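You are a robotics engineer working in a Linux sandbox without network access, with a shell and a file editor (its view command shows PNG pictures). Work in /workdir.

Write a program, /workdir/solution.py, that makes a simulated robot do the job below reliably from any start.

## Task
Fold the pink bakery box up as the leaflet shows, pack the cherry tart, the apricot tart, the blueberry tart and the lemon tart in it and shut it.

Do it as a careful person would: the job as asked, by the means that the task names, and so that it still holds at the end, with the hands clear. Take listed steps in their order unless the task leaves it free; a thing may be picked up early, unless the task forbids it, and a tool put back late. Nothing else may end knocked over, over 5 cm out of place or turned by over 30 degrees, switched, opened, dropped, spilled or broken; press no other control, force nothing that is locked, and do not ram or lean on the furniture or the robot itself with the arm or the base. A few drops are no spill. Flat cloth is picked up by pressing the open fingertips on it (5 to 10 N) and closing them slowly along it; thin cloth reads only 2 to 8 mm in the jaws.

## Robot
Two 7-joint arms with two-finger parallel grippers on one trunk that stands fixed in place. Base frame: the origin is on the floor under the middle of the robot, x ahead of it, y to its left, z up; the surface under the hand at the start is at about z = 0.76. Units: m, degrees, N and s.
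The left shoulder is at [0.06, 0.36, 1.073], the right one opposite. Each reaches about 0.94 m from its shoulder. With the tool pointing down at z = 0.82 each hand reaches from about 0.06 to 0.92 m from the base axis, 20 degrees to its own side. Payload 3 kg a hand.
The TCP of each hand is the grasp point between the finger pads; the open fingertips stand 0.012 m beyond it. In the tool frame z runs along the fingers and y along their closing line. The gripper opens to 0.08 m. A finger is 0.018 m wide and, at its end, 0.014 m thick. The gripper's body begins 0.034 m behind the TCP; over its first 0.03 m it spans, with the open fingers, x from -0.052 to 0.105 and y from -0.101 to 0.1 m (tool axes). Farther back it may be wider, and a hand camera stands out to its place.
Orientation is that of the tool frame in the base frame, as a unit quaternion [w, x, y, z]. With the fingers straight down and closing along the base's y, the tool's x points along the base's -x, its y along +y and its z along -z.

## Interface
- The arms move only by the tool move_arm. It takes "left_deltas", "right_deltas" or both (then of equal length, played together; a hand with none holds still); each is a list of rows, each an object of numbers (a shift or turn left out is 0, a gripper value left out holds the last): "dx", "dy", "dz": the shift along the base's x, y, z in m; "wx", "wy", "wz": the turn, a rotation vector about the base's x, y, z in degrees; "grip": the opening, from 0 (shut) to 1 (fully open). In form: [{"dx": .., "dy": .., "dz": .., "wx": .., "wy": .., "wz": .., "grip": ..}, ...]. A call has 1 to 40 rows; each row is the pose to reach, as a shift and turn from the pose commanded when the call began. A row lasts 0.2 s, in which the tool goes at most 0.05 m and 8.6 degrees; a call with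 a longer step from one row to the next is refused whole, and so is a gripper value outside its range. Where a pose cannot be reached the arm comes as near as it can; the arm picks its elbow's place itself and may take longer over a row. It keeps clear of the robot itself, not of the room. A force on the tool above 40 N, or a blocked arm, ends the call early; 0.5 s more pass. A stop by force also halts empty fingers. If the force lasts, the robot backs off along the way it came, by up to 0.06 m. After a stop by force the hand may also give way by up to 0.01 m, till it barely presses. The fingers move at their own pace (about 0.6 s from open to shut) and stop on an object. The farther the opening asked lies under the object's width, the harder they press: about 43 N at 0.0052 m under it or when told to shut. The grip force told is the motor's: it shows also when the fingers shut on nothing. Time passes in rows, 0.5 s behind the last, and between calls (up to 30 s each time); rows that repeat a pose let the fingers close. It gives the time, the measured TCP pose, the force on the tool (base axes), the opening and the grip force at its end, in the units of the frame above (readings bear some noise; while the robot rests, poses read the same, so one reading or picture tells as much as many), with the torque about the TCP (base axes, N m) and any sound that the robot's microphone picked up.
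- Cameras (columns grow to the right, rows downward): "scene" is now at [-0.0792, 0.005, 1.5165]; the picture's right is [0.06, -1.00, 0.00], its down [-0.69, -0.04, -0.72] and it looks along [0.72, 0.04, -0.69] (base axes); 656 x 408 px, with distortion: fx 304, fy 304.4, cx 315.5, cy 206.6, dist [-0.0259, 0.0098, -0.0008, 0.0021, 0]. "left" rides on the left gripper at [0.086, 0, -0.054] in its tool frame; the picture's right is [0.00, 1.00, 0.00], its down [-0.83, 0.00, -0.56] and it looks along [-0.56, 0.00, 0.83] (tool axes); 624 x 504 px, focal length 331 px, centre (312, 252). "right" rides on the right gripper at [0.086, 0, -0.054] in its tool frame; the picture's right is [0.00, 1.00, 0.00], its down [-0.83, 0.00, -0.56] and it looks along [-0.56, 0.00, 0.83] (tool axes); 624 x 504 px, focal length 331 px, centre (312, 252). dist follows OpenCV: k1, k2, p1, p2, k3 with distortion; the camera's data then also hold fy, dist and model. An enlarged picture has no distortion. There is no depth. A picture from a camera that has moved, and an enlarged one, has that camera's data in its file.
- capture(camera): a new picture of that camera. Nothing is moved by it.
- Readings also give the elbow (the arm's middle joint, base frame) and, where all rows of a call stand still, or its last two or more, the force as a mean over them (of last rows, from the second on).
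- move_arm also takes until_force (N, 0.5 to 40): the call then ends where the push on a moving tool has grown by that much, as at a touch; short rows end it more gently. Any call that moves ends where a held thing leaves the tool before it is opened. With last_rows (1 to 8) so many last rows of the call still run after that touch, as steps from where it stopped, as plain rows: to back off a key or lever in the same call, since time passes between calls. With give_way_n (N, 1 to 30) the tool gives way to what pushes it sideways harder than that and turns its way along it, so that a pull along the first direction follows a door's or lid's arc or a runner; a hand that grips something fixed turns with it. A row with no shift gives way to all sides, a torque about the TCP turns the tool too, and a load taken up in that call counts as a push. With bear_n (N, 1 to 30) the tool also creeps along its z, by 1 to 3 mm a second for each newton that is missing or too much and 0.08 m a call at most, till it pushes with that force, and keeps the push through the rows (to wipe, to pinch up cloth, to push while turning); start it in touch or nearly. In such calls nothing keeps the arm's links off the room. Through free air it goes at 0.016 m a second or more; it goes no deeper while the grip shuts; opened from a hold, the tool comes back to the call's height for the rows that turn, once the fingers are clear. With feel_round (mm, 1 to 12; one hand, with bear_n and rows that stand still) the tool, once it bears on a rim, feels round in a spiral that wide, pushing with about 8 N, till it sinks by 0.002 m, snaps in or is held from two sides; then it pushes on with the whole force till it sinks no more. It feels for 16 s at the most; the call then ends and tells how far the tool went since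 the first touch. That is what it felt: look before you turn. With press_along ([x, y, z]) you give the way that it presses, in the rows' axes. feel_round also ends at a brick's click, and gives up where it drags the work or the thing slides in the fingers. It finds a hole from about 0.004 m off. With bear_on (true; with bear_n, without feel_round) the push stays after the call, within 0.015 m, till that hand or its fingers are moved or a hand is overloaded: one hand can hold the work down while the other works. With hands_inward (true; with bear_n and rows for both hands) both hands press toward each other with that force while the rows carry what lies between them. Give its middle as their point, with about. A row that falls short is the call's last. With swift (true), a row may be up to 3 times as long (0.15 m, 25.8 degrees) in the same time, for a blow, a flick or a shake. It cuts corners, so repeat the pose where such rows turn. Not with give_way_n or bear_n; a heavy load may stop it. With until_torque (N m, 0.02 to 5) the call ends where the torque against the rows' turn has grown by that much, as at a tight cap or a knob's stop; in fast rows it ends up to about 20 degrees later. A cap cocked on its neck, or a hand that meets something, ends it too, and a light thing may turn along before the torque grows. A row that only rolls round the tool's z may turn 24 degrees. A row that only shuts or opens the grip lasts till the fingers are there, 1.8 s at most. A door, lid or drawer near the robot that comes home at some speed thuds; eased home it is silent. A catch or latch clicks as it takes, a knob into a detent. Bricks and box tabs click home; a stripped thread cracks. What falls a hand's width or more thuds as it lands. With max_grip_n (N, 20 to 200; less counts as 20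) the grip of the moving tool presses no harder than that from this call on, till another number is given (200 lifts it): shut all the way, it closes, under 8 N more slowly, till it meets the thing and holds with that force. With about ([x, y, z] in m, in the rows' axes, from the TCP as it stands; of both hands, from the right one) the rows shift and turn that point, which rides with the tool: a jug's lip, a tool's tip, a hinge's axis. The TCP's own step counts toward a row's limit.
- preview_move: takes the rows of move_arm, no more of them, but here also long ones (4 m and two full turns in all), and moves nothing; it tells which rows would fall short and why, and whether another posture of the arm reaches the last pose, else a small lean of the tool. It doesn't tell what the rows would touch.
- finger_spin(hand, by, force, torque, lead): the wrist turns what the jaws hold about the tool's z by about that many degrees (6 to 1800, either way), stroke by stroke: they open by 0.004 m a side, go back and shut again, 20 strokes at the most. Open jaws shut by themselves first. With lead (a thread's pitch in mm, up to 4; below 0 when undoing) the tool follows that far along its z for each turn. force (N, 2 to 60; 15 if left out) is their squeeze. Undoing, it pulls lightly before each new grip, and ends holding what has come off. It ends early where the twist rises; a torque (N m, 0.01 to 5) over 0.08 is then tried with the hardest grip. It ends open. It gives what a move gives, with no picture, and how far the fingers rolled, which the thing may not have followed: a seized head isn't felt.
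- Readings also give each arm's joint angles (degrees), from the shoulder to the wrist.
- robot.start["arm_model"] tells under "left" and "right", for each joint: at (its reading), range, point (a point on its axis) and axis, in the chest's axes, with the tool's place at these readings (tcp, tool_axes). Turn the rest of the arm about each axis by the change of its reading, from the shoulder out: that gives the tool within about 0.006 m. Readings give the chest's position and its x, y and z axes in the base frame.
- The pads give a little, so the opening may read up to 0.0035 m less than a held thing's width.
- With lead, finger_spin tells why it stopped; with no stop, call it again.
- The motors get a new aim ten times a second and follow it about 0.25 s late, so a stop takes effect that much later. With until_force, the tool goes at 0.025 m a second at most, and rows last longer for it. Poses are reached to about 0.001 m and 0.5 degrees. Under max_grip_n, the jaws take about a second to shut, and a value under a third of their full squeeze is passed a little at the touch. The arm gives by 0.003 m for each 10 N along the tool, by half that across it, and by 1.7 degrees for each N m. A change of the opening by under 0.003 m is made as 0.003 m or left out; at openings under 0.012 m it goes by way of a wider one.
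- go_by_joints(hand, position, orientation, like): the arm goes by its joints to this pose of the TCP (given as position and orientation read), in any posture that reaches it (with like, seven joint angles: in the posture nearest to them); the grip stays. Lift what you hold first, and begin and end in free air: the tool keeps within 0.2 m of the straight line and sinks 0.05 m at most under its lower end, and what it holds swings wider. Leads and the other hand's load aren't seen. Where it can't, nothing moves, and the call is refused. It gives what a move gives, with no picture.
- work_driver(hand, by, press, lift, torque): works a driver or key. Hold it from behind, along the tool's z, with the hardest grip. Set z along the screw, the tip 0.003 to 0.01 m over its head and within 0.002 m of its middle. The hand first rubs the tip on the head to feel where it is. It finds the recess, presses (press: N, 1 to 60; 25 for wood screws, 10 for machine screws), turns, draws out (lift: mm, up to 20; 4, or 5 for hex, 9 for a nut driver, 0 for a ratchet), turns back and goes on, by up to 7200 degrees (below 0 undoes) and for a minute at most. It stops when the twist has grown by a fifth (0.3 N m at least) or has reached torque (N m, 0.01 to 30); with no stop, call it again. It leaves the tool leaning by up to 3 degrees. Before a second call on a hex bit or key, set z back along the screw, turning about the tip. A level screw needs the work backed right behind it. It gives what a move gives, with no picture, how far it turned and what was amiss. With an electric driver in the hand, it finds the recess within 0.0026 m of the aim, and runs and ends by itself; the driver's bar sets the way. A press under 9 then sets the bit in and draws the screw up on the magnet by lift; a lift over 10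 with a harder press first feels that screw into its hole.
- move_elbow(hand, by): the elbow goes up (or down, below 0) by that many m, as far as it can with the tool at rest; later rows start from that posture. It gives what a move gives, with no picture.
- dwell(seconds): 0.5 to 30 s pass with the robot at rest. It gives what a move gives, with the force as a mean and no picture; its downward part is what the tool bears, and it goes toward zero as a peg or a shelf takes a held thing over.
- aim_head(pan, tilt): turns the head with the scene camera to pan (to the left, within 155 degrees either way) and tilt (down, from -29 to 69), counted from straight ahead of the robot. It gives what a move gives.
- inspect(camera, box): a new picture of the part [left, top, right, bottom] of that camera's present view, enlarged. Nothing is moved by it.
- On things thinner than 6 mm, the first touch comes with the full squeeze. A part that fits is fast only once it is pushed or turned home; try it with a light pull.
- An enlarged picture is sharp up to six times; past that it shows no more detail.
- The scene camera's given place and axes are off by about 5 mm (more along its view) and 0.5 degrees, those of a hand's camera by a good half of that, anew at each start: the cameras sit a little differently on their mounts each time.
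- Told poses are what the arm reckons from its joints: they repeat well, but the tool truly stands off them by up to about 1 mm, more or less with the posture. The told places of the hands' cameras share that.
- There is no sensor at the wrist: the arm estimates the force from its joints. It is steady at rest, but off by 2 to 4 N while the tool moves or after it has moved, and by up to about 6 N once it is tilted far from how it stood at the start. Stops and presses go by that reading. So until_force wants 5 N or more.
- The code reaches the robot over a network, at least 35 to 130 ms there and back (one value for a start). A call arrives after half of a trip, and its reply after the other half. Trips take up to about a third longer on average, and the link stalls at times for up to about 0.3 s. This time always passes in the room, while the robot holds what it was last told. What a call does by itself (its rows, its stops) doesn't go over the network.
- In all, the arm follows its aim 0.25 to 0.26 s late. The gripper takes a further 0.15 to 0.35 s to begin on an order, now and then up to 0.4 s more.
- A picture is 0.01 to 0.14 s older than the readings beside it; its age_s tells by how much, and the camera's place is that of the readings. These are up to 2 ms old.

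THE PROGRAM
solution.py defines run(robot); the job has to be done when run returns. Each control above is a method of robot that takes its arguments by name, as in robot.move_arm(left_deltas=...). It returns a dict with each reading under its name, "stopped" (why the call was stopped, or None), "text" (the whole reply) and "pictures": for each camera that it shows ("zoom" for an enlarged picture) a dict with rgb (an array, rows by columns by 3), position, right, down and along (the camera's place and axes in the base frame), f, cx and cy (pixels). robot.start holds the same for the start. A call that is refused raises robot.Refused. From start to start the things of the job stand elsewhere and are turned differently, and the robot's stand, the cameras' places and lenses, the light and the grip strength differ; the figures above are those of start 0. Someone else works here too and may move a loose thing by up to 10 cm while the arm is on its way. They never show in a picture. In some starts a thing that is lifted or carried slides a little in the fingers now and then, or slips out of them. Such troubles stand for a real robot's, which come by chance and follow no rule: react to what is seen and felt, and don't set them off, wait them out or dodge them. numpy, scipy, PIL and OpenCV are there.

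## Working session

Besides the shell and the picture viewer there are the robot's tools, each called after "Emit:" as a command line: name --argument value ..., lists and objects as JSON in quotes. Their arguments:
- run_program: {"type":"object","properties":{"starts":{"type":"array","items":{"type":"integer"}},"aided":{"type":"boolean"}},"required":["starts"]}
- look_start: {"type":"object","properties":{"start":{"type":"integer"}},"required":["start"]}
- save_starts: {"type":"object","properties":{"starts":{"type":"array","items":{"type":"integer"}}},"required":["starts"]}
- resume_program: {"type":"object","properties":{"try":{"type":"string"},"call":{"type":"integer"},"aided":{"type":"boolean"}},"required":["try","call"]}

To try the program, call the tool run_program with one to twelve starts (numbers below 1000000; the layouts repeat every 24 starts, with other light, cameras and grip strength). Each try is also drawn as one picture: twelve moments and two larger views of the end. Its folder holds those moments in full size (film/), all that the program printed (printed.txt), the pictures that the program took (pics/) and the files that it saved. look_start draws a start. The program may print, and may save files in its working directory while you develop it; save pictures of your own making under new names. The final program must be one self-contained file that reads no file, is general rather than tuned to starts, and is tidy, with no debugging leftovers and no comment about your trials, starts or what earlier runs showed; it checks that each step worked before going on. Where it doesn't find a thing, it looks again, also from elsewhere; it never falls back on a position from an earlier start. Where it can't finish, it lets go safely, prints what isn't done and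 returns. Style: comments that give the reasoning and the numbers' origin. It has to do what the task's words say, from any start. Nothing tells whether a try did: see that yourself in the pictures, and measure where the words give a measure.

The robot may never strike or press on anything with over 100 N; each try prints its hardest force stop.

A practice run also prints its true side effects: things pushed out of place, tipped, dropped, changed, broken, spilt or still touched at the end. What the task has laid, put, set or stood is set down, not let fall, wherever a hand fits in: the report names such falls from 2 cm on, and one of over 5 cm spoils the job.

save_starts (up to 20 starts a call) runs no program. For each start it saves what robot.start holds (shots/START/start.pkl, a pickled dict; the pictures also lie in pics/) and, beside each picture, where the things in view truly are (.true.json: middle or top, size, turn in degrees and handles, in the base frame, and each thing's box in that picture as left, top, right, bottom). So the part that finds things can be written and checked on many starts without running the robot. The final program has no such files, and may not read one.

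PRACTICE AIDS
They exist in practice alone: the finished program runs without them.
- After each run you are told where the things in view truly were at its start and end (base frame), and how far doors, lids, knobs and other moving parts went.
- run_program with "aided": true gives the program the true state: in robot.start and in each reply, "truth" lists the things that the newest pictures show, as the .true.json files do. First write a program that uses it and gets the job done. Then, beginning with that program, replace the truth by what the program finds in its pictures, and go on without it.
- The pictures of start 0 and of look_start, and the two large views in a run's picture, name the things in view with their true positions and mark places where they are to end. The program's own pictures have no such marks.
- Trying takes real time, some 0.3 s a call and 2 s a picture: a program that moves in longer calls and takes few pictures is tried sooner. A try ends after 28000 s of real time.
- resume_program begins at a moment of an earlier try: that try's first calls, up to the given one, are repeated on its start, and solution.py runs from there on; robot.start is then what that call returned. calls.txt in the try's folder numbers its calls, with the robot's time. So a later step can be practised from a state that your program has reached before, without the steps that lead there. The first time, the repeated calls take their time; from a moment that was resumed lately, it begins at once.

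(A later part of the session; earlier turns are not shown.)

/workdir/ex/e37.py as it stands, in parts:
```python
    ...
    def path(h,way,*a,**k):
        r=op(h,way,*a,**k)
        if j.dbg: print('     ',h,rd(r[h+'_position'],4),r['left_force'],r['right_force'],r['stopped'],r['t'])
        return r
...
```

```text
Trying to roll the front wall in: stopped in row 4 (right hand): the force on the tool passed its limit at 42 N (the readings are from after the stop).

start 2480: the program ran to its end; ended at 915 s after 455 calls; force stops 0; side effects: none; picture: runs/076_start2480/film.png
truly, at the start (base frame, m): pink bakery box middle [0.704, -0.306, 0.761], turned -177.0 degrees; cherry tart middle [0.734, 0.047, 0.774], turned 167.0 degrees; pink bakery box inside top [0.704, -0.308, 0.763], turned -177.0 degrees; apricot tart middle [0.648, 0.066, 0.774], turned -170.0 degrees; blueberry tart middle [0.75, 0.118, 0.774], turned -147.0 degrees; lemon tart middle [0.664, 0.137, 0.774], turned -124.0 degrees; tin tart tray middle [0.699, 0.092, 0.766], turned 167.0 degrees; pink bakery box right side middle [0.587, -0.313, 0.761], turned to 0.0 degrees (shut 90.0, open 0.0); measure button middle [0.657, 0.397, 0.789], slid to -0.0 (shut 0.0, open 0.003); pink bakery box right front ear middle [0.581, -0.211, 0.761], turned to -0.0 degrees (shut 90.0, open 0.0); laser measure middle [0.675, 0.4, 0.773], turned 8.0 degrees; pink bakery box right back ear middle [0.593, -0.415, 0.761], turned to 0.0 degrees (shut 90.0, open 0.0); pink bakery box front wall middle [0.698, -0.204, 0.761], turned to -0.0 degrees (shut 90.0, open 0.0); pink bakery box wall top middle [0.696, -0.175, 0.761], turned to -0.0 degrees (shut 90.0, open 0.0); pink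 bakery box inner wall middle [0.695, -0.147, 0.761], turned to -0.0 degrees (shut 90.0, open 0.0); pink bakery box back wall middle [0.71, -0.408, 0.761], turned to -0.0 degrees (shut 90.0, open 0.0)
truly, at the end (base frame, m): pink bakery box middle [0.67, -0.126, 0.761], turned -180.0 degrees; cherry tart middle [0.636, -0.159, 0.773], turned 168.0 degrees; pink bakery box inside top [0.67, -0.128, 0.763], turned -180.0 degrees; apricot tart middle [0.708, -0.098, 0.773], turned -169.0 degrees; blueberry tart middle [0.638, -0.096, 0.773], turned -146.0 degrees; lemon tart middle [0.71, -0.158, 0.773], turned -124.0 degrees; measure button middle [0.657, 0.397, 0.789], slid to -0.0 (shut 0.0, open 0.003); laser measure middle [0.675, 0.4, 0.773], turned 8.0 degrees; pink bakery box back wall middle [0.67, -0.204, 0.787], turned to 87.6 degrees (shut 90.0, open 0.0); pink bakery box right lid wing middle [0.584, -0.13, 0.792], turned to 94.3 degrees (shut 90.0, open 0.0); pink bakery box right side middle [0.578, -0.126, 0.787], turned to 90.3 degrees (shut 90.0, open 0.0); pink bakery box lid middle [0.67, -0.133, 0.811], turned to 93.2 degrees (shut 90.0, open 0.0); tin tart tray middle [0.699, 0.092, 0.766], turned 167.0 degrees; pink bakery box wall top middle [0.67, -0.052, 0.813], turned to 88.6 degrees (shut 90.0, open 0.0); pink bakery box lid flap middle [0.67, -0.061, 0.789], turned to 86.5 degrees (shut 90.0, open 0.0); pink bakery box inner wall middle [0.67, -0.056, 0.788], turned to 90.6 degrees (shut 90.0, open 0.0)
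truly, parts that move: pink bakery box right side turns from 90 (shut) to 0 (open) degrees: 0 at the start, 0 to 152.1 on the way, 90.3 at the end; measure button slides from 0 (shut) to 3 (open) mm: -0 at the start, -0 to -0 on the way, -0 at the end; pink bakery box right front ear turns from 90 (shut) to 0 (open) degrees: -0 at the start, -43 to 148.5 on the way, 89.6 at the end; pink bakery box right back ear turns from 90 (shut) to 0 (open) degrees: 0 at the start, -43.4 to 148.4 on the way, 89.5 at the end; pink bakery box front wall turns from 90 (shut) to 0 (open) degrees: -0 at the start, -0 to 90.5 on the way, 89.4 at the end; pink bakery box wall top turns from 90 (shut) to 0 (open) degrees: -0 at the start, -0.1 to 98.2 on the way, 88.6 at the end; pink bakery box inner wall turns from 90 (shut) to 0 (open) degrees: -0 at the start, -0.3 to 110.7 on the way, 90.6 at the end; pink bakery box back wall turns from 90 (shut) to 0 (open) degrees: -0 at the start, -0.4 to 90.5 on the way, 87.6 at the end

start 2505: the program ran to its end; ended at 918 s after 462 calls; force stops 0; side effects: none; picture: runs/076_start2505/film.png
truly, at the start (base frame, m): pink bakery box middle [0.726, -0.352, 0.761], turned 4.0 degrees; cherry tart middle [0.767, 0.116, 0.774], turned 75.0 degrees; pink bakery box inside top [0.726, -0.351, 0.763], turned 4.0 degrees; apricot tart middle [0.789, 0.201, 0.774], turned 98.0 degrees; blueberry tart middle [0.837, 0.098, 0.774], turned 121.0 degrees; lemon tart middle [0.859, 0.183, 0.774], turned 144.0 degrees; measure button middle [0.707, 0.347, 0.789], slid to -0.0 (shut 0.0, open 0.003); laser measure middle [0.725, 0.35, 0.773], turned 8.0 degrees; tin tart tray middle [0.813, 0.149, 0.766], turned 75.0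 degrees; pink bakery box left back ear middle [0.602, -0.258, 0.761], turned to 0.0 degrees (shut 90.0, open 0.0); pink bakery box left lid wing middle [0.607, -0.157, 0.761], turned to 0.0 degrees (shut 90.0, open 0.0); pink bakery box back wall middle [0.719, -0.25, 0.761], turned to -0.0 degrees (shut 90.0, open 0.0); pink bakery box lid middle [0.713, -0.153, 0.761], turned to 0.0 degrees (shut 90.0, open 0.0); pink bakery box left side middle [0.609, -0.36, 0.761], turned to -0.0 degrees (shut 90.0, open 0.0); pink bakery box lid flap middle [0.707, -0.061, 0.761], turned to 0.0 degrees (shut 90.0, open 0.0); pink bakery box right back ear middle [0.836, -0.243, 0.761], turned to 0.0 degrees (shut 90.0, open 0.0)
truly, at the end (base frame, m): pink bakery box middle [0.697, -0.047, 0.761], turned 180.0 degrees; cherry tart middle [0.732, -0.079, 0.773], turned 57.0 degrees; pink bakery box inside top [0.697, -0.048, 0.763], turned 180.0 degrees; apricot tart middle [0.664, -0.018, 0.773], turned 79.0 degrees; blueberry tart middle [0.664, -0.079, 0.773], turned 82.0 degrees; lemon tart middle [0.732, -0.018, 0.773], turned 106.0 degrees; pink bakery box right back ear middle [0.635, -0.12, 0.787], turned to 89.5 degrees (shut 90.0, open 0.0); laser measure middle [0.725, 0.35, 0.773], turned 8.0 degrees; pink bakery box back wall middle [0.697, -0.124, 0.787], turned to 87.5 degrees (shut 90.0, open 0.0); pink bakery box right lid wing middle [0.612, -0.051, 0.794], turned to 93.5 degrees (shut 90.0, open 0.0); pink bakery box right side middle [0.606, -0.047, 0.787], turned to 90.6 degrees (shut 90.0, open 0.0); pink bakery box lid middle [0.697, -0.054, 0.813], turned to 92.0 degrees (shut 90.0, open 0.0); pink bakery box left back ear middle [0.761, -0.12, 0.787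], turned to 89.4 degrees (shut 90.0, open 0.0); yellow legal pad middle [0.782, 0.595, 0.763], turned 8.0 degrees; pink bakery box wall top middle [0.697, 0.027, 0.813], turned to 88.0 degrees (shut 90.0, open 0.0); pink bakery box left lid wing middle [0.783, -0.051, 0.794], turned to 95.2 degrees (shut 90.0, open 0.0)
truly, parts that move: measure button slides from 0 (shut) to 3 (open) mm: -0 at the start, -0 to -0 on the way, -0 at the end; pink bakery box left back ear turns from 90 (shut) to 0 (open) degrees: 0 at the start, -46.6 to 148.4 on the way, 89.4 at the end; pink bakery box left lid wing turns from 90 (shut) to 0 (open) degrees: 0 at the start, -0.7 to 162.8 on the way, 95.2 at the end; pink bakery box back wall turns from 90 (shut) to 0 (open) degrees: -0 at the start, -0.2 to 90.5 on the way, 87.5 at the end; pink bakery box lid turns from 90 (shut) to 0 (open) degrees: 0 at the start, -0.1 to 92 on the way, 92 at the end; pink bakery box left side turns from 90 (shut) to 0 (open) degrees: -0 at the start, -2.6 to 152.9 on the way, 89.4 at the end; pink bakery box lid flap turns from 90 (shut) to 0 (open) degrees: 0 at the start, 0 to 122.9 on the way, 87.6 at the end; pink bakery box right back ear turns from 90 (shut) to 0 (open) degrees: 0 at the start, -28.5 to 148.4 on the way, 89.5 at the end

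start 2533: the program ran to its end; ended at 934 s after 468 calls; force stops 0; side effects: none; picture: runs/076_start2533/film.png
truly, at the start (base frame, m): pink bakery box middle [0.71, -0.214, 0.761], turned 24.0 degrees; cherry tart middle [0.771, 0.355, 0.774], turned -68.0 degrees; pink bakery box inside top [0.709, -0.212, 0.763], turned 24.0 degrees; apricot tart middle [0.804, 0.274, 0.774], turned -45.0 degrees; blueberry tart middle [0.704, 0.329, 0.774], turned -22.0 degrees; lemon tart middle [0.737, 0.247, 0.774], turned 1.0 degrees; measure button middle [0.657, 0.497, 0.789], slid to -0.0 (shut 0.0, open 0.003); pink bakery box left back ear middle [0.562, -0.168, 0.761], turned to 0.0 degrees (shut 90.0, open 0.0); pink bakery box left side middle [0.603, -0.261, 0.761], turned to 0.0 degrees (shut 90.0, open 0.0); pink bakery box left lid wing middle [0.53, -0.072, 0.761], turned to 0.0 degrees (shut 90.0, open 0.0); laser measure middle [0.675, 0.5, 0.773], turned 8.0 degrees; tin tart tray middle [0.754, 0.301, 0.766], turned -68.0 degrees; pink bakery box back wall middle [0.668, -0.12, 0.761], turned to -0.0 degrees (shut 90.0, open 0.0); pink bakery box lid middle [0.629, -0.031, 0.761], turned to -0.0 degrees (shut 90.0, open 0.0); pink bakery box lid flap middle [0.592, 0.053, 0.761], turned to 0.0 degrees (shut 90.0, open 0.0); pink bakery box left front ear middle [0.644, -0.355, 0.761], turned to -0.0 degrees (shut 90.0, open 0.0)
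truly, at the end (base frame, m): pink bakery box middle [0.668, -0.06, 0.761], turned -180.0 degrees; cherry tart middle [0.703, -0.092, 0.773], turned -117.0 degrees; pink bakery box inside top [0.668, -0.061, 0.763], turned -180.0 degrees; apricot tart middle [0.633, -0.032, 0.773], turned -94.0 degrees; blueberry tart middle [0.704, -0.03, 0.773], turned -22.0 degrees; lemon tart middle [0.634, -0.09, 0.773], turned 1.0 degrees; pink bakery box right back ear middle [0.605, -0.133, 0.787], turned to 89.5 degrees (shut 90.0, open 0.0); laser measure middle [0.675, 0.5, 0.773], turned 8.0 degrees; pink bakery box back wall middle [0.668, -0.137, 0.787], turned to 87.6 degrees (shut 90.0, open 0.0); pink bakery box right lid wing middle [0.582, -0.064, 0.792], turned to 94.0 degrees (shut 90.0, open 0.0); pink bakery box right side middle [0.576, -0.06, 0.787], turned to 90.1 degrees (shut 90.0, open 0.0); pink bakery box lid middle [0.668, -0.067, 0.812], turned to 93.0 degrees (shut 90.0, open 0.0); pink bakery box left back ear middle [0.731, -0.133, 0.787], turned to 89.4 degrees (shut 90.0, open 0.0); tin tart tray middle [0.754, 0.301, 0.766], turned -68.0 degrees; pink bakery box right front ear middle [0.605, 0.013, 0.787], turned to 89.6 degrees (shut 90.0, open 0.0); pink bakery box wall top middle [0.667, 0.014, 0.813], turned to 88.1 degrees (shut 90.0, open 0.0)
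truly, parts that move: measure button slides from 0 (shut) to 3 (open) mm: -0 at the start, -0 to -0 on the way, -0 at the end; pink bakery box left back ear turns from 90 (shut) to 0 (open) degrees: 0 at the start, -46.7 to 148.6 on the way, 89.4 at the end; pink bakery box left side turns from 90 (shut) to 0 (open) degrees: 0 at the start, 0 to 153 on the way, 89.7 at the end; pink bakery box left lid wing turns from 90 (shut) to 0 (open) degrees: 0 at the start, -0.5 to 163.5 on the way, 95.6 at the end; pink bakery box back wall turns from 90 (shut) to 0 (open) degrees: -0 at the start, -0.3 to 90.5 on the way, 87.6 at the end; pink bakery box lid turns from 90 (shut) to 0 (open) degrees: -0 at the start, -0.6 to 93 on the way, 93 at the end; pink bakery box lid flap turns from 90 (shut) to 0 (open) degrees: 0 at the start, 0 to 121.5 on the way, 86.8 at the end; pink bakery box left front ear turns from 90 (shut) to 0 (open) degrees: -0 at the start, -46.3 to 148.4 on the way, 89.6 at the end

start 2558: the program ran to its end; ended at 1139 s after 577 calls; force stops 0; side effects: none; picture: runs/076_start2558/film.png
truly, at the start (base frame, m): pink bakery box middle [0.733, -0.29, 0.761], turned -3.0 degrees; cherry tart middle [0.706, 0.123, 0.774], turned 110.0 degrees; pink bakery box inside top [0.733, -0.288, 0.763], turned -3.0 degrees; apricot tart middle [0.676, 0.206, 0.774], turned 133.0 degrees; blueberry tart middle [0.774, 0.147, 0.774], turned 156.0 degrees; lemon tart middle [0.744, 0.23, 0.774], turned 179.0 degrees; tin tart tray middle [0.725, 0.176, 0.766], turned 110.0 degrees; pink bakery box left side middle [0.616, -0.284, 0.761], turned to 0.0 degrees (shut 90.0, open 0.0); pink bakery box left back ear middle [0.621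, -0.183, 0.761], turned to 0.0 degrees (shut 90.0, open 0.0); measure button middle [0.657, 0.397, 0.789], slid to -0.0 (shut 0.0, open 0.003); pink bakery box left front ear middle [0.611, -0.386, 0.761], turned to -0.0 degrees (shut 90.0, open 0.0); laser measure middle [0.675, 0.4, 0.773], turned 8.0 degrees; pink bakery box left lid wing middle [0.637, -0.082, 0.761], turned to 0.0 degrees (shut 90.0, open 0.0); pink bakery box lid flap middle [0.748, 0.001, 0.761], turned to 0.0 degrees (shut 90.0, open 0.0); pink bakery box back wall middle [0.738, -0.188, 0.761], turned to -0.0 degrees (shut 90.0, open 0.0); pink bakery box front wall middle [0.728, -0.392, 0.761], turned to -0.0 degrees (shut 90.0, open 0.0)
truly, at the end (base frame, m): pink bakery box middle [0.668, -0.059, 0.761], turned -180.0 degrees; cherry tart middle [0.701, -0.094, 0.773], turned 61.0 degrees; pink bakery box inside top [0.668, -0.061, 0.763], turned -180.0 degrees; apricot tart middle [0.634, -0.034, 0.773], turned 83.0 degrees; blueberry tart middle [0.702, -0.033, 0.773], turned 156.0 degrees; lemon tart middle [0.633, -0.097, 0.773], turned 179.0 degrees; laser measure middle [0.675, 0.4, 0.773], turned 8.0 degrees; pink bakery box right back ear middle [0.605, -0.133, 0.787], turned to 89.5 degrees (shut 90.0, open 0.0); pink bakery box back wall middle [0.668, -0.137, 0.787], turned to 87.5 degrees (shut 90.0, open 0.0); pink bakery box right lid wing middle [0.582, -0.063, 0.793], turned to 94.4 degrees (shut 90.0, open 0.0); pink bakery box right side middle [0.576, -0.059, 0.787], turned to 90.0 degrees (shut 90.0, open 0.0); pink bakery box lid middle [0.668, -0.066, 0.813], turned to 92.3 degrees (shut 90.0, open 0.0); pink bakery box left back ear middle [0.731, -0.132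, 0.787], turned to 89.4 degrees (shut 90.0, open 0.0); tin tart tray middle [0.725, 0.176, 0.766], turned 110.0 degrees; pink bakery box right front ear middle [0.605, 0.014, 0.787], turned to 89.6 degrees (shut 90.0, open 0.0); pink bakery box wall top middle [0.668, 0.015, 0.813], turned to 80.5 degrees (shut 90.0, open 0.0)
truly, parts that move: pink bakery box left side turns from 90 (shut) to 0 (open) degrees: 0 at the start, 0 to 152.2 on the way, 89.4 at the end; pink bakery box left back ear turns from 90 (shut) to 0 (open) degrees: 0 at the start, -43.8 to 149.1 on the way, 89.4 at the end; measure button slides from 0 (shut) to 3 (open) mm: -0 at the start, -0 to -0 on the way, -0 at the end; pink bakery box left front ear turns from 90 (shut) to 0 (open) degrees: -0 at the start, -43.4 to 148.5 on the way, 89.6 at the end; pink bakery box left lid wing turns from 90 (shut) to 0 (open) degrees: 0 at the start, -0.8 to 162.1 on the way, 94.8 at the end; pink bakery box lid flap turns from 90 (shut) to 0 (open) degrees: 0 at the start, 0 to 122.9 on the way, 87.4 at the end; pink bakery box back wall turns from 90 (shut) to 0 (open) degrees: -0 at the start, -0.1 to 90.5 on the way, 87.5 at the end; pink bakery box front wall turns from 90 (shut) to 0 (open) degrees: -0 at the start, -0 to 90.5 on the way, 89.5 at the end
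Trying to roll the front wall in: the inner wall did not close up.
Trying to pack the cherry tart: the tart has slipped out of the fingers.
Trying to pack the blueberry tart: the blueberry tart has moved.

start 2585: the program ran to its end; ended at 919 s after 463 calls; force stops 0; side effects: none; picture: runs/076_start2585/film.png
truly, at the start (base frame, m): pink bakery box middle [0.719, -0.326, 0.761], turned 6.0 degrees; cherry tart middle [0.714, 0.251, 0.774], turned 6.0 degrees; pink bakery box inside top [0.719, -0.324, 0.763], turned 6.0 degrees; apricot tart middle [0.801, 0.259, 0.774], turned 29.0 degrees; blueberry tart middle [0.721, 0.179, 0.774], turned 52.0 degrees; lemon tart middle [0.808, 0.188, 0.774], turned 75.0 degrees; measure button middle [0.707, 0.397, 0.789], slid to -0.0 (shut 0.0, open 0.003); laser measure middle [0.725, 0.4, 0.773], turned 8.0 degrees; pink bakery box left side middle [0.602, -0.338, 0.761], turned to -0.0 degrees (shut 90.0, open 0.0); tin tart tray middle [0.761, 0.219, 0.766], turned 6.0 degrees; pink bakery box left back ear middle [0.592, -0.237, 0.761], turned to 0.0 degrees (shut 90.0, open 0.0); pink bakery box left front ear middle [0.613, -0.44, 0.761], turned to -0.0 degrees (shut 90.0, open 0.0); pink bakery box left lid wing middle [0.591, -0.136, 0.761], turned to 0.0 degrees (shut 90.0, open 0.0); pink bakery box back wall middle [0.708, -0.224, 0.761], turned to -0.0 degrees (shut 90.0, open 0.0); pink bakery box front wall middle [0.73, -0.427, 0.761], turned to -0.0 degrees (shut 90.0, open 0.0); pink bakery box lid middle [0.697, -0.128, 0.761], turned to -0.0 degrees (shut 90.0, open 0.0)
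truly, at the end (base frame, m): pink bakery box middle [0.713, -0.006, 0.761], turned 179.0 degrees; cherry tart middle [0.748, -0.044, 0.773], turned 5.0 degrees; pink bakery box inside top [0.713, -0.008, 0.763], turned 179.0 degrees; apricot tart middle [0.683, 0.021, 0.773], turned 27.0 degrees; blueberry tart middle [0.68, -0.04, 0.773], turned 51.0 degrees; lemon tart middle [0.75, 0.02, 0.773], turned 73.0 degrees; pink bakery box right back ear middle [0.65, -0.079, 0.787], turned to 89.5 degrees (shut 90.0, open 0.0); laser measure middle [0.725, 0.4, 0.773], turned 8.0 degrees; pink bakery box back wall middle [0.712, -0.084, 0.787], turned to 87.6 degrees (shut 90.0, open 0.0); pink bakery box right lid wing middle [0.628, -0.009, 0.793], turned to 94.1 degrees (shut 90.0, open 0.0); pink bakery box right side middle [0.622, -0.005, 0.787], turned to 90.2 degrees (shut 90.0, open 0.0); pink bakery box lid middle [0.713, -0.013, 0.812], turned to 92.6 degrees (shut 90.0, open 0.0); pink bakery box left back ear middle [0.776, -0.081, 0.787], turned to 89.4 degrees (shut 90.0, open 0.0); tin tart tray middle [0.761, 0.219, 0.766], turned 6.0 degrees; yellow legal pad middle [0.782, 0.645, 0.763], turned 8.0 degrees; pink bakery box wall top middle [0.714, 0.067, 0.813], turned to 89.2 degrees (shut 90.0, open 0.0)
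truly, parts that move: measure button slides from 0 (shut) to 3 (open) mm: -0 at the start, -0 to -0 on the way, -0 at the end; pink bakery box left side turns from 90 (shut) to 0 (open) degrees: -0 at the start, -1.2 to 151.9 on the way, 89.6 at the end; pink bakery box left back ear turns from 90 (shut) to 0 (open) degrees: 0 at the start, -42.8 to 147.4 on the way, 89.4 at the end; pink bakery box left front ear turns from 90 (shut) to 0 (open) degrees: -0 at the start, -42.4 to 148.5 on the way, 89.6 at the end; pink bakery box left lid wing turns from 90 (shut) to 0 (open) degrees: 0 at the start, -1.1 to 163.8 on the way, 95.5 at the end; pink bakery box back wall turns from 90 (shut) to 0 (open) degrees: -0 at the start, -0.3 to 90.5 on the way, 87.6 at the end; pink bakery box front wall turns from 90 (shut) to 0 (open) degrees: -0 at the start, -0 to 90.5 on the way, 89.4 at the end; pink bakery box lid turns from 90 (shut) to 0 (open) degrees: -0 at the start, -0.9 to 92.6 on the way, 92.6 at the end

start 2610: the program ran to its end; ended at 935 s after 463 calls; force stops 0; side effects: none; picture: runs/076_start2610/film.png
truly, at the start (base frame, m): pink bakery box middle [0.712, -0.257, 0.761], turned -178.0 degrees; cherry tart middle [0.673, 0.352, 0.774], turned 14.0 degrees; pink bakery box inside top [0.712, -0.259, 0.763], turned -178.0 degrees; apricot tart middle [0.759, 0.373, 0.774], turned 37.0 degrees; blueberry tart middle [0.691, 0.282, 0.774], turned 60.0 degrees; lemon tart middle [0.776, 0.303, 0.774], turned 83.0 degrees; pink bakery box right front ear middle [0.591, -0.159, 0.761], turned to -0.0 degrees (shut 90.0, open 0.0); pink bakery box wall top middle [0.707, -0.126, 0.761], turned to -0.0 degrees (shut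 90.0, open 0.0); pink bakery box inner wall middle [0.707, -0.098, 0.761], turned to -0.0 degrees (shut 90.0, open 0.0); pink bakery box front wall middle [0.708, -0.155, 0.761], turned to -0.0 degrees (shut 90.0, open 0.0); measure button middle [0.657, 0.497, 0.789], slid to -0.0 (shut 0.0, open 0.003); pink bakery box right side middle [0.595, -0.261, 0.761], turned to 0.0 degrees (shut 90.0, open 0.0); tin tart tray middle [0.725, 0.328, 0.766], turned 14.0 degrees; laser measure middle [0.675, 0.5, 0.773], turned 8.0 degrees; pink bakery box left front ear middle [0.825, -0.151, 0.761], turned to -0.0 degrees (shut 90.0, open 0.0); pink bakery box right back ear middle [0.598, -0.363, 0.761], turned to 0.0 degrees (shut 90.0, open 0.0)
truly, at the end (base frame, m): pink bakery box middle [0.664, -0.062, 0.761], turned 180.0 degrees; cherry tart middle [0.698, -0.096, 0.773], turned 13.0 degrees; pink bakery box inside top [0.664, -0.064, 0.763], turned 180.0 degrees; apricot tart middle [0.63, -0.036, 0.773], turned 37.0 degrees; blueberry tart middle [0.702, -0.036, 0.773], turned 59.0 degrees; lemon tart middle [0.629, -0.095, 0.773], turned 82.0 degrees; pink bakery box right back ear middle [0.601, -0.135, 0.787], turned to 89.5 degrees (shut 90.0, open 0.0); laser measure middle [0.675, 0.5, 0.773], turned 8.0 degrees; pink bakery box back wall middle [0.663, -0.14, 0.787], turned to 87.5 degrees (shut 90.0, open 0.0); pink bakery box right lid wing middle [0.578, -0.065, 0.794], turned to 94.1 degrees (shut 90.0, open 0.0); pink bakery box right side middle [0.572, -0.062, 0.787], turned to 90.1 degrees (shut 90.0, open 0.0); tin tart tray middle [0.725, 0.328, 0.766], turned 14.0 degrees; pink bakery box lid middle [0.664, -0.069, 0.813], turned to 91.9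 degrees (shut 90.0, open 0.0); pink bakery box left back ear middle [0.727, -0.136, 0.787], turned to 89.4 degrees (shut 90.0, open 0.0); pink bakery box right front ear middle [0.602, 0.012, 0.787], turned to 89.6 degrees (shut 90.0, open 0.0); pink bakery box wall top middle [0.664, 0.011, 0.813], turned to 87.9 degrees (shut 90.0, open 0.0)
truly, parts that move: pink bakery box right front ear turns from 90 (shut) to 0 (open) degrees: -0 at the start, -41.4 to 149.1 on the way, 89.6 at the end; pink bakery box wall top turns from 90 (shut) to 0 (open) degrees: -0 at the start, -0.1 to 98.3 on the way, 87.9 at the end; pink bakery box inner wall turns from 90 (shut) to 0 (open) degrees: -0 at the start, -0.5 to 111.3 on the way, 91.3 at the end; pink bakery box front wall turns from 90 (shut) to 0 (open) degrees: -0 at the start, -0 to 90.5 on the way, 89.4 at the end; measure button slides from 0 (shut) to 3 (open) mm: -0 at the start, -0 to -0 on the way, -0 at the end; pink bakery box right side turns from 90 (shut) to 0 (open) degrees: 0 at the start, 0 to 151.7 on the way, 90.1 at the end; pink bakery box left front ear turns from 90 (shut) to 0 (open) degrees: -0 at the start, -30.2 to 148.4 on the way, 89.6 at the end; pink bakery box right back ear turns from 90 (shut) to 0 (open) degrees: 0 at the start, -41.9 to 147.8 on the way, 89.5 at the end

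start 2635: the program ran to its end; ended at 1018 s after 485 calls; force stops 0; side effects: none; picture: runs/076_start2635/film.png
truly, at the start (base frame, m): pink bakery box middle [0.768, -0.326, 0.761], turned 153.0 degrees; cherry tart middle [0.71, -0.052, 0.774], turned 90.0 degrees; pink bakery box inside top [0.767, -0.327, 0.763], turned 153.0 degrees; apricot tart middle [0.71, 0.036, 0.774], turned 113.0 degrees; blueberry tart middle [0.782, -0.052, 0.774], turned 136.0 degrees; lemon tart middle [0.782, 0.036, 0.774], turned 159.0 degrees; pink bakery box right back ear middle [0.618, -0.364, 0.761], turned to 0.0 degrees (shut 90.0, open 0.0); pink bakery box right lid wing middle [0.582, -0.459, 0.761], turned to 0.0 degrees (shut 90.0, open 0.0); pink bakery box right side middle [0.663, -0.273, 0.761], turned to 0.0 degrees (shut 90.0, open 0.0); pink bakery box back wall middle [0.722, -0.417, 0.761], turned to -0.0 degrees (shut 90.0, open 0.0); pink bakery box lid middle [0.679, -0.504, 0.761], turned to 0.0 degrees (shut 90.0, open 0.0); pink bakery box lid flap middle [0.637, -0.587, 0.761], turned to 0.0 degrees (shut 90.0, open 0.0); measure button middle [0.657, 0.297, 0.789], slid to -0.0 (shut 0.0, open 0.003); pink bakery box right front ear middle [0.709, -0.182, 0.761], turned to -0.0 degrees (shut 90.0, open 0.0); tin tart tray middle [0.746, -0.008, 0.766], turned 90.0 degrees; laser measure middle [0.675, 0.3, 0.773], turned 8.0 degrees
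truly, at the end (base frame, m): pink bakery box middle [0.647, -0.193, 0.761], turned -180.0 degrees; cherry tart middle [0.682, -0.224, 0.773], turned 120.0 degrees; pink bakery box inside top [0.647, -0.194, 0.763], turned -180.0 degrees; apricot tart middle [0.681, -0.163, 0.773], turned 143.0 degrees; lemon tart middle [0.611, -0.163, 0.773], turned 149.0 degrees; measure button middle [0.657, 0.297, 0.789], slid to -0.0 (shut 0.0, open 0.003); pink bakery box right back ear middle [0.584, -0.266, 0.787], turned to 89.5 degrees (shut 90.0, open 0.0); laser measure middle [0.675, 0.3, 0.773], turned 8.0 degrees; pink bakery box back wall middle [0.647, -0.27, 0.787], turned to 87.5 degrees (shut 90.0, open 0.0); pink bakery box right lid wing middle [0.561, -0.197, 0.793], turned to 94.1 degrees (shut 90.0, open 0.0); pink bakery box right side middle [0.555, -0.193, 0.787], turned to 90.4 degrees (shut 90.0, open 0.0); pink bakery box lid middle [0.647, -0.2, 0.813], turned to 92.2 degrees (shut 90.0, open 0.0); pink bakery box left back ear middle [0.71, -0.266, 0.787], turned to 89.5 degrees (shut 90.0, open 0.0); pink bakery box wall top middle [0.646, -0.119, 0.813], turned to 89.2 degrees (shut 90.0, open 0.0); pink bakery box lid flap middle [0.646, -0.127, 0.792], turned to 87.4 degrees (shut 90.0, open 0.0); pink bakery box left side middle [0.738, -0.192, 0.787], turned to 90.0 degrees (shut 90.0, open 0.0)
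truly, parts that move: pink bakery box right back ear turns from 90 (shut) to 0 (open) degrees: 0 at the start, -45.5 to 148.7 on the way, 89.5 at the end; pink bakery box right lid wing turns from 90 (shut) to 0 (open) degrees: 0 at the start, 0 to 162.6 on the way, 94.1 at the end; pink bakery box right side turns from 90 (shut) to 0 (open) degrees: 0 at the start, 0 to 152.6 on the way, 90.4 at the end; pink bakery box back wall turns from 90 (shut) to 0 (open) degrees: -0 at the start, -0.4 to 90.5 on the way, 87.5 at the end; pink bakery box lid turns from 90 (shut) to 0 (open) degrees: 0 at the start, -0.9 to 92.2 on the way, 92.2 at the end; pink bakery box lid flap turns from 90 (shut) to 0 (open) degrees: 0 at the start, 0 to 120.6 on the way, 87.4 at the end; measure button slides from 0 (shut) to 3 (open) mm: -0 at the start, -0 to -0 on the way, -0 at the end; pink bakery box right front ear turns from 90 (shut) to 0 (open) degrees: -0 at the start, -45.1 to 149.3 on the way, 89.6 at the end

start 2662: the program ran to its end; ended at 919 s after 466 calls; force stops 0; side effects: none; picture: runs/076_start2662/film.png
truly, at the start (base frame, m): pink bakery box middle [0.715, -0.387, 0.761], turned 19.0 degrees; cherry tart middle [0.711, 0.047, 0.774], turned 106.0 degrees; pink bakery box inside top [0.715, -0.385, 0.763], turned 19.0 degrees; apricot tart middle [0.687, 0.131, 0.774], turned 129.0 degrees; blueberry tart middle [0.78, 0.067, 0.774], turned 152.0 degrees; lemon tart middle [0.756, 0.152, 0.774], turned 175.0 degrees; measure button middle [0.657, 0.297, 0.789], slid to -0.0 (shut 0.0, open 0.003); pink bakery box left back ear middle [0.572, -0.328, 0.761], turned to 0.0 degrees (shut 90.0, open 0.0); pink bakery box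 left lid wing middle [0.549, -0.229, 0.761], turned to 0.0 degrees (shut 90.0, open 0.0); laser measure middle [0.675, 0.3, 0.773], turned 8.0 degrees; tin tart tray middle [0.733, 0.099, 0.766], turned 106.0 degrees; pink bakery box left side middle [0.604, -0.424, 0.761], turned to 0.0 degrees (shut 90.0, open 0.0); pink bakery box back wall middle [0.682, -0.29, 0.761], turned to -0.0 degrees (shut 90.0, open 0.0); pink bakery box lid middle [0.651, -0.198, 0.761], turned to -0.0 degrees (shut 90.0, open 0.0); pink bakery box lid flap middle [0.621, -0.11, 0.761], turned to 0.0 degrees (shut 90.0, open 0.0); pink bakery box left front ear middle [0.638, -0.521, 0.761], turned to -0.0 degrees (shut 90.0, open 0.0)
truly, at the end (base frame, m): pink bakery box middle [0.656, -0.102, 0.761], turned -179.0 degrees; cherry tart middle [0.691, -0.136, 0.773], turned 58.0 degrees; pink bakery box inside top [0.656, -0.104, 0.763], turned -179.0 degrees; apricot tart middle [0.62, -0.073, 0.773], turned 80.0 degrees; blueberry tart middle [0.69, -0.071, 0.773], turned 153.0 degrees; lemon tart middle [0.622, -0.136, 0.773], turned 176.0 degrees; laser measure middle [0.675, 0.3, 0.773], turned 8.0 degrees; pink bakery box right back ear middle [0.594, -0.176, 0.787], turned to 89.5 degrees (shut 90.0, open 0.0); pink bakery box back wall middle [0.656, -0.18, 0.787], turned to 87.5 degrees (shut 90.0, open 0.0); pink bakery box right lid wing middle [0.57, -0.107, 0.793], turned to 94.7 degrees (shut 90.0, open 0.0); pink bakery box right side middle [0.564, -0.103, 0.787], turned to 90.3 degrees (shut 90.0, open 0.0); pink bakery box lid middle [0.656, -0.109, 0.813], turned to 92.2 degrees (shut 90.0, open 0.0); pink bakery box left back ear middle [0.719, -0.175, 0.787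], turned to 89.5 degrees (shut 90.0, open 0.0); yellow legal pad middle [0.732, 0.545, 0.763], turned 8.0 degrees; pink bakery box left lid wing middle [0.74, -0.105, 0.793], turned to 96.4 degrees (shut 90.0, open 0.0); pink bakery box wall top middle [0.655, -0.029, 0.813], turned to 88.2 degrees (shut 90.0, open 0.0)
truly, parts that move: measure button slides from 0 (shut) to 3 (open) mm: -0 at the start, -0 to -0 on the way, -0 at the end; pink bakery box left back ear turns from 90 (shut) to 0 (open) degrees: 0 at the start, -45.9 to 148 on the way, 89.5 at the end; pink bakery box left lid wing turns from 90 (shut) to 0 (open) degrees: 0 at the start, -2.5 to 164.7 on the way, 96.4 at the end; pink bakery box left side turns from 90 (shut) to 0 (open) degrees: 0 at the start, 0 to 152.7 on the way, 90.1 at the end; pink bakery box back wall turns from 90 (shut) to 0 (open) degrees: -0 at the start, -0.2 to 90.5 on the way, 87.5 at the end; pink bakery box lid turns from 90 (shut) to 0 (open) degrees: -0 at the start, -0.6 to 92.2 on the way, 92.2 at the end; pink bakery box lid flap turns from 90 (shut) to 0 (open) degrees: 0 at the start, 0 to 123.3 on the way, 87.5 at the end; pink bakery box left front ear turns from 90 (shut) to 0 (open) degrees: -0 at the start, -45.5 to 149.4 on the way, 89.6 at the end

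start 2687: the program ran to its end; ended at 931 s after 475 calls; force stops 0; side effects: none; picture: runs/076_start2687/film.png
truly, at the start (base frame, m): pink bakery box middle [0.729, -0.275, 0.761], turned -6.0 degrees; cherry tart middle [0.775, 0.257, 0.774], turned -75.0 degrees; pink bakery box inside top [0.729, -0.274, 0.763], turned -6.0 degrees; apricot tart middle [0.798, 0.172, 0.774], turned -52.0 degrees; blueberry tart middle [0.705, 0.239, 0.774], turned -29.0 degrees; lemon tart middle [0.728, 0.154, 0.774], turned -6.0 degrees; pink bakery box left side middle [0.613, -0.263, 0.761], turned to 0.0 degrees (shut 90.0, open 0.0); pink bakery box left front ear middle [0.602, -0.365, 0.761], turned to -0.0 degrees (shut 90.0, open 0.0); pink bakery box left back ear middle [0.624, -0.162, 0.761], turned to 0.0 degrees (shut 90.0, open 0.0); pink bakery box front wall middle [0.718, -0.377, 0.761], turned to -0.0 degrees (shut 90.0, open 0.0); measure button middle [0.657, 0.397, 0.789], slid to -0.0 (shut 0.0, open 0.003); pink bakery box back wall middle [0.74, -0.174, 0.761], turned to -0.0 degrees (shut 90.0, open 0.0); pink bakery box wall top middle [0.715, -0.406, 0.761], turned to -0.0 degrees (shut 90.0, open 0.0); pink bakery box inner wall middle [0.712, -0.434, 0.761], turned to -0.0 degrees (shut 90.0, open 0.0); laser measure middle [0.675, 0.4, 0.773], turned 8.0 degrees; pink bakery box left lid wing middle [0.645, -0.063, 0.761], turned to 0.0 degrees (shut 90.0, open 0.0)
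truly, at the end (base frame, m): pink bakery box middle [0.673, -0.062, 0.761], turned -180.0 degrees; cherry tart middle [0.709, -0.094, 0.773], turned -124.0 degrees; pink bakery box inside top [0.673, -0.064, 0.763], turned -180.0 degrees; apricot tart middle [0.639, -0.033, 0.773], turned -101.0 degrees; blueberry tart middle [0.638, -0.095, 0.773], turned -27.0 degrees; lemon tart middle [0.713, -0.032, 0.773], turned -7.0 degrees; measure button middle [0.657, 0.397, 0.789], slid to -0.0 (shut 0.0, open 0.003); laser measure middle [0.675, 0.4, 0.773], turned 8.0 degrees; pink bakery box right back ear middle [0.61, -0.136, 0.787], turned to 89.5 degrees (shut 90.0, open 0.0); pink bakery box back wall middle [0.673, -0.14, 0.787], turned to 87.6 degrees (shut 90.0, open 0.0); pink bakery box right lid wing middle [0.587, -0.067, 0.792], turned to 94.3 degrees (shut 90.0, open 0.0); pink bakery box right side middle [0.581, -0.063, 0.787], turned to 90.3 degrees (shut 90.0, open 0.0); pink bakery box lid middle [0.673, -0.069, 0.812], turned to 93.0 degrees (shut 90.0, open 0.0); pink bakery box left back ear middle [0.736, -0.135, 0.787], turned to 89.5 degrees (shut 90.0, open 0.0); tin tart tray middle [0.751, 0.205, 0.766], turned -75.0 degrees; pink bakery box wall top middle [0.672, 0.012, 0.813], turned to 88.7 degrees (shut 90.0, open 0.0)
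truly, parts that move: pink bakery box left side turns from 90 (shut) to 0 (open) degrees: 0 at the start, 0 to 153.6 on the way, 89.4 at the end; pink bakery box left front ear turns from 90 (shut) to 0 (open) degrees: -0 at the start, -48.5 to 150 on the way, 89.6 at the end; pink bakery box left back ear turns from 90 (shut) to 0 (open) degrees: 0 at the start, -48.9 to 147.5 on the way, 89.5 at the end; pink bakery box front wall turns from 90 (shut) to 0 (open) degrees: -0 at the start, -0 to 90.5 on the way, 89.4 at the end; measure button slides from 0 (shut) to 3 (open) mm: -0 at the start, -0 to -0 on the way, -0 at the end; pink bakery box back wall turns from 90 (shut) to 0 (open) degrees: -0 at the start, -0.5 to 90.5 on the way, 87.6 at the end; pink bakery box wall top turns from 90 (shut) to 0 (open) degrees: -0 at the start, -0 to 98.1 on the way, 88.7 at the end; pink bakery box inner wall turns from 90 (shut) to 0 (open) degrees: -0 at the start, -0.4 to 111.1 on the way, 90.5 at the end
Trying to pack the blueberry tart: the blueberry tart has moved.
```

```bash
cd /workdir && cmp solution.py keep/solution_076.py && echo same && wc -l solution.py && ls runs | tail -15 && ls runs/076_start2635 && ls runs/076_start2635/pics | tail -12 && ls runs/076_start2635/film && cat runs/076_start2635/printed.txt
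```

```text
same
1551 solution.py
075_start40
075_start42
075_start601
076_start2400
076_start2427
076_start2452
076_start2480
076_start2505
076_start2533
076_start2558
076_start2585
076_start2610
076_start2635
076_start2662
076_start2687
calls.txt
film
film.png
pics
printed.txt
solution.py
488_left.json
488_left.png
496_left.json
496_left.png
504_right.json
504_right.png
506_right.json
506_right.png
512_right.json
512_right.png
539_right.json
539_right.png
00_0s.png
01_39s.png
02_74s.png
03_115s.png
04_174s.png
05_249s.png
06_318s.png
07_443s.png
08_608s.png
09_759s.png
10_892s.png
11_1018s.png
```

View /workdir/runs/076_start2635/film.png

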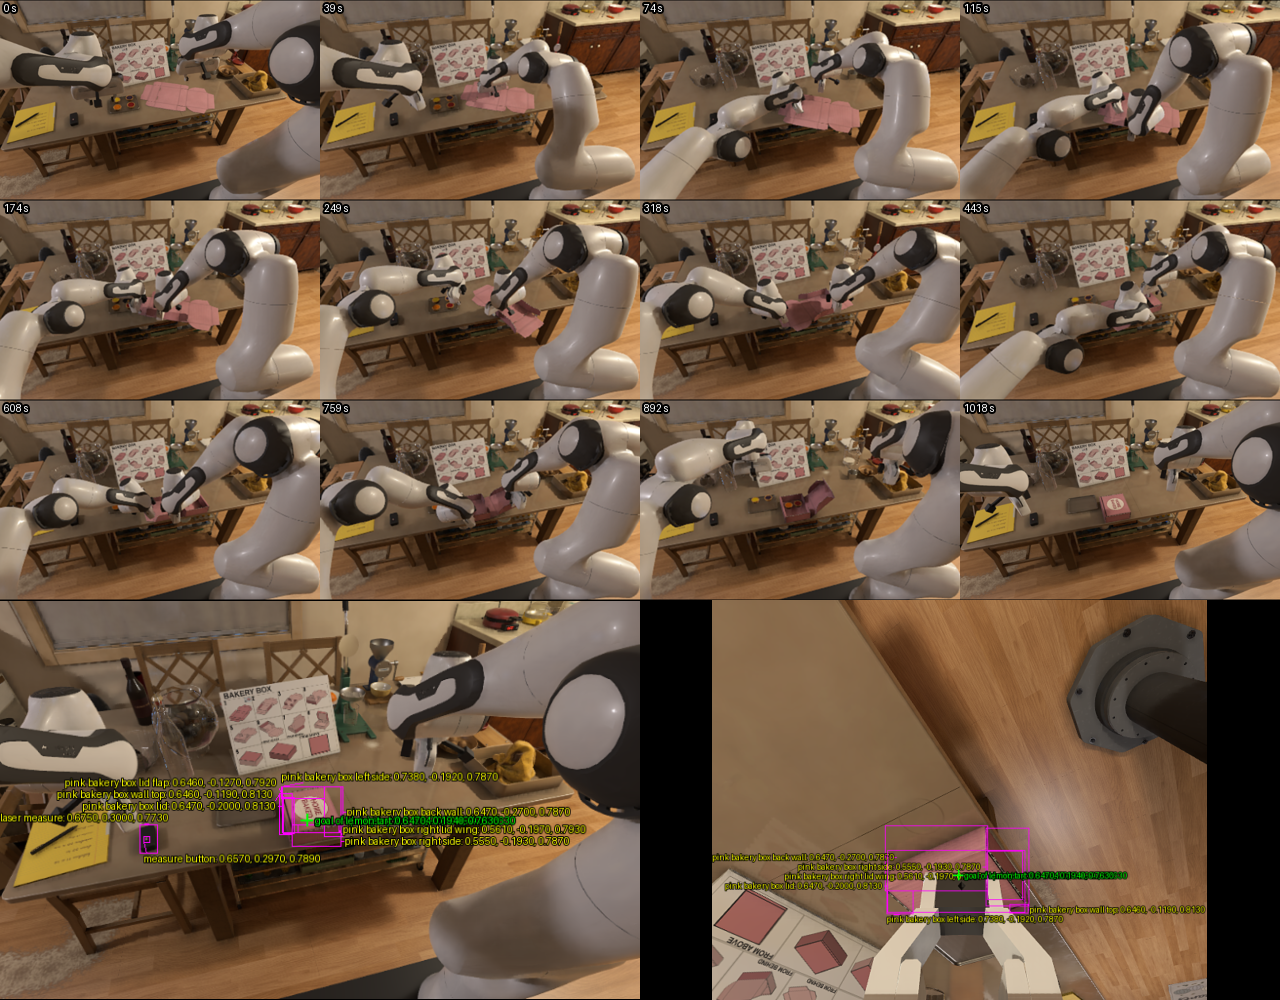

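View /workdir/runs/076_start2558/film.png

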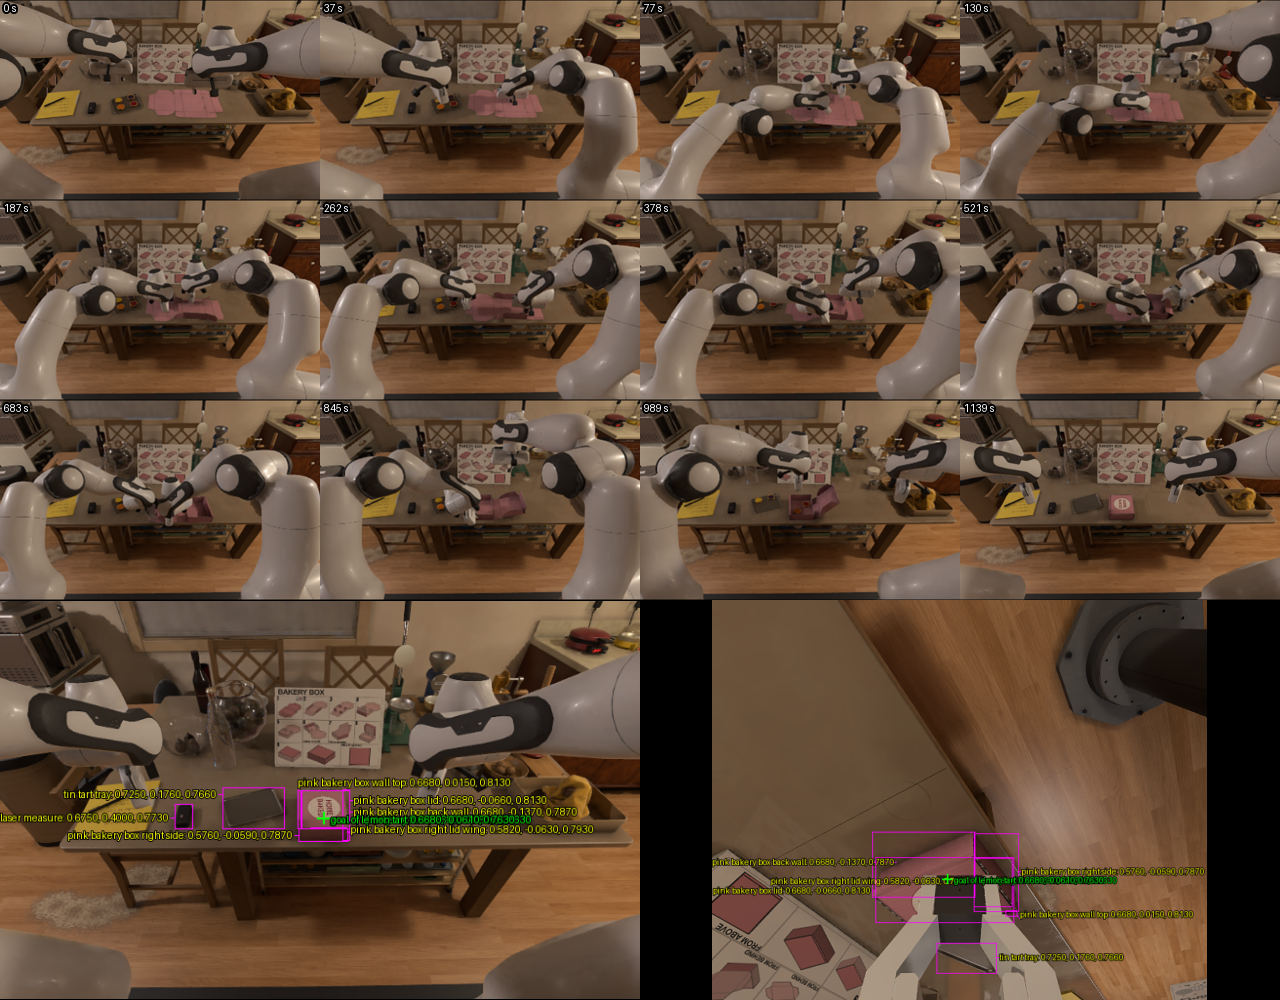

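```bash
cd /workdir && python3 - <<'E'
from PIL import Image, ImageDraw
import glob,os
for s in (2635,2558):
    fs=sorted(glob.glob(f'runs/076_start{s}/pics/*.png'),key=lambda p:int(os.path.basename(p).split('_')[0]))[-9:]
    W=Image.new('RGB',(3*520,3*420))
    for i,f in enumerate(fs):
        im=Image.open(f).convert('RGB').resize((520,420))
        ImageDraw.Draw(im).text((5,5),os.path.basename(f),fill=(255,255,0))
        W.paste(im,((i%3)*520,(i//3)*420))
    W.save(f'/tmp/last_{s}.png')
E
```

```text
(no output)
```

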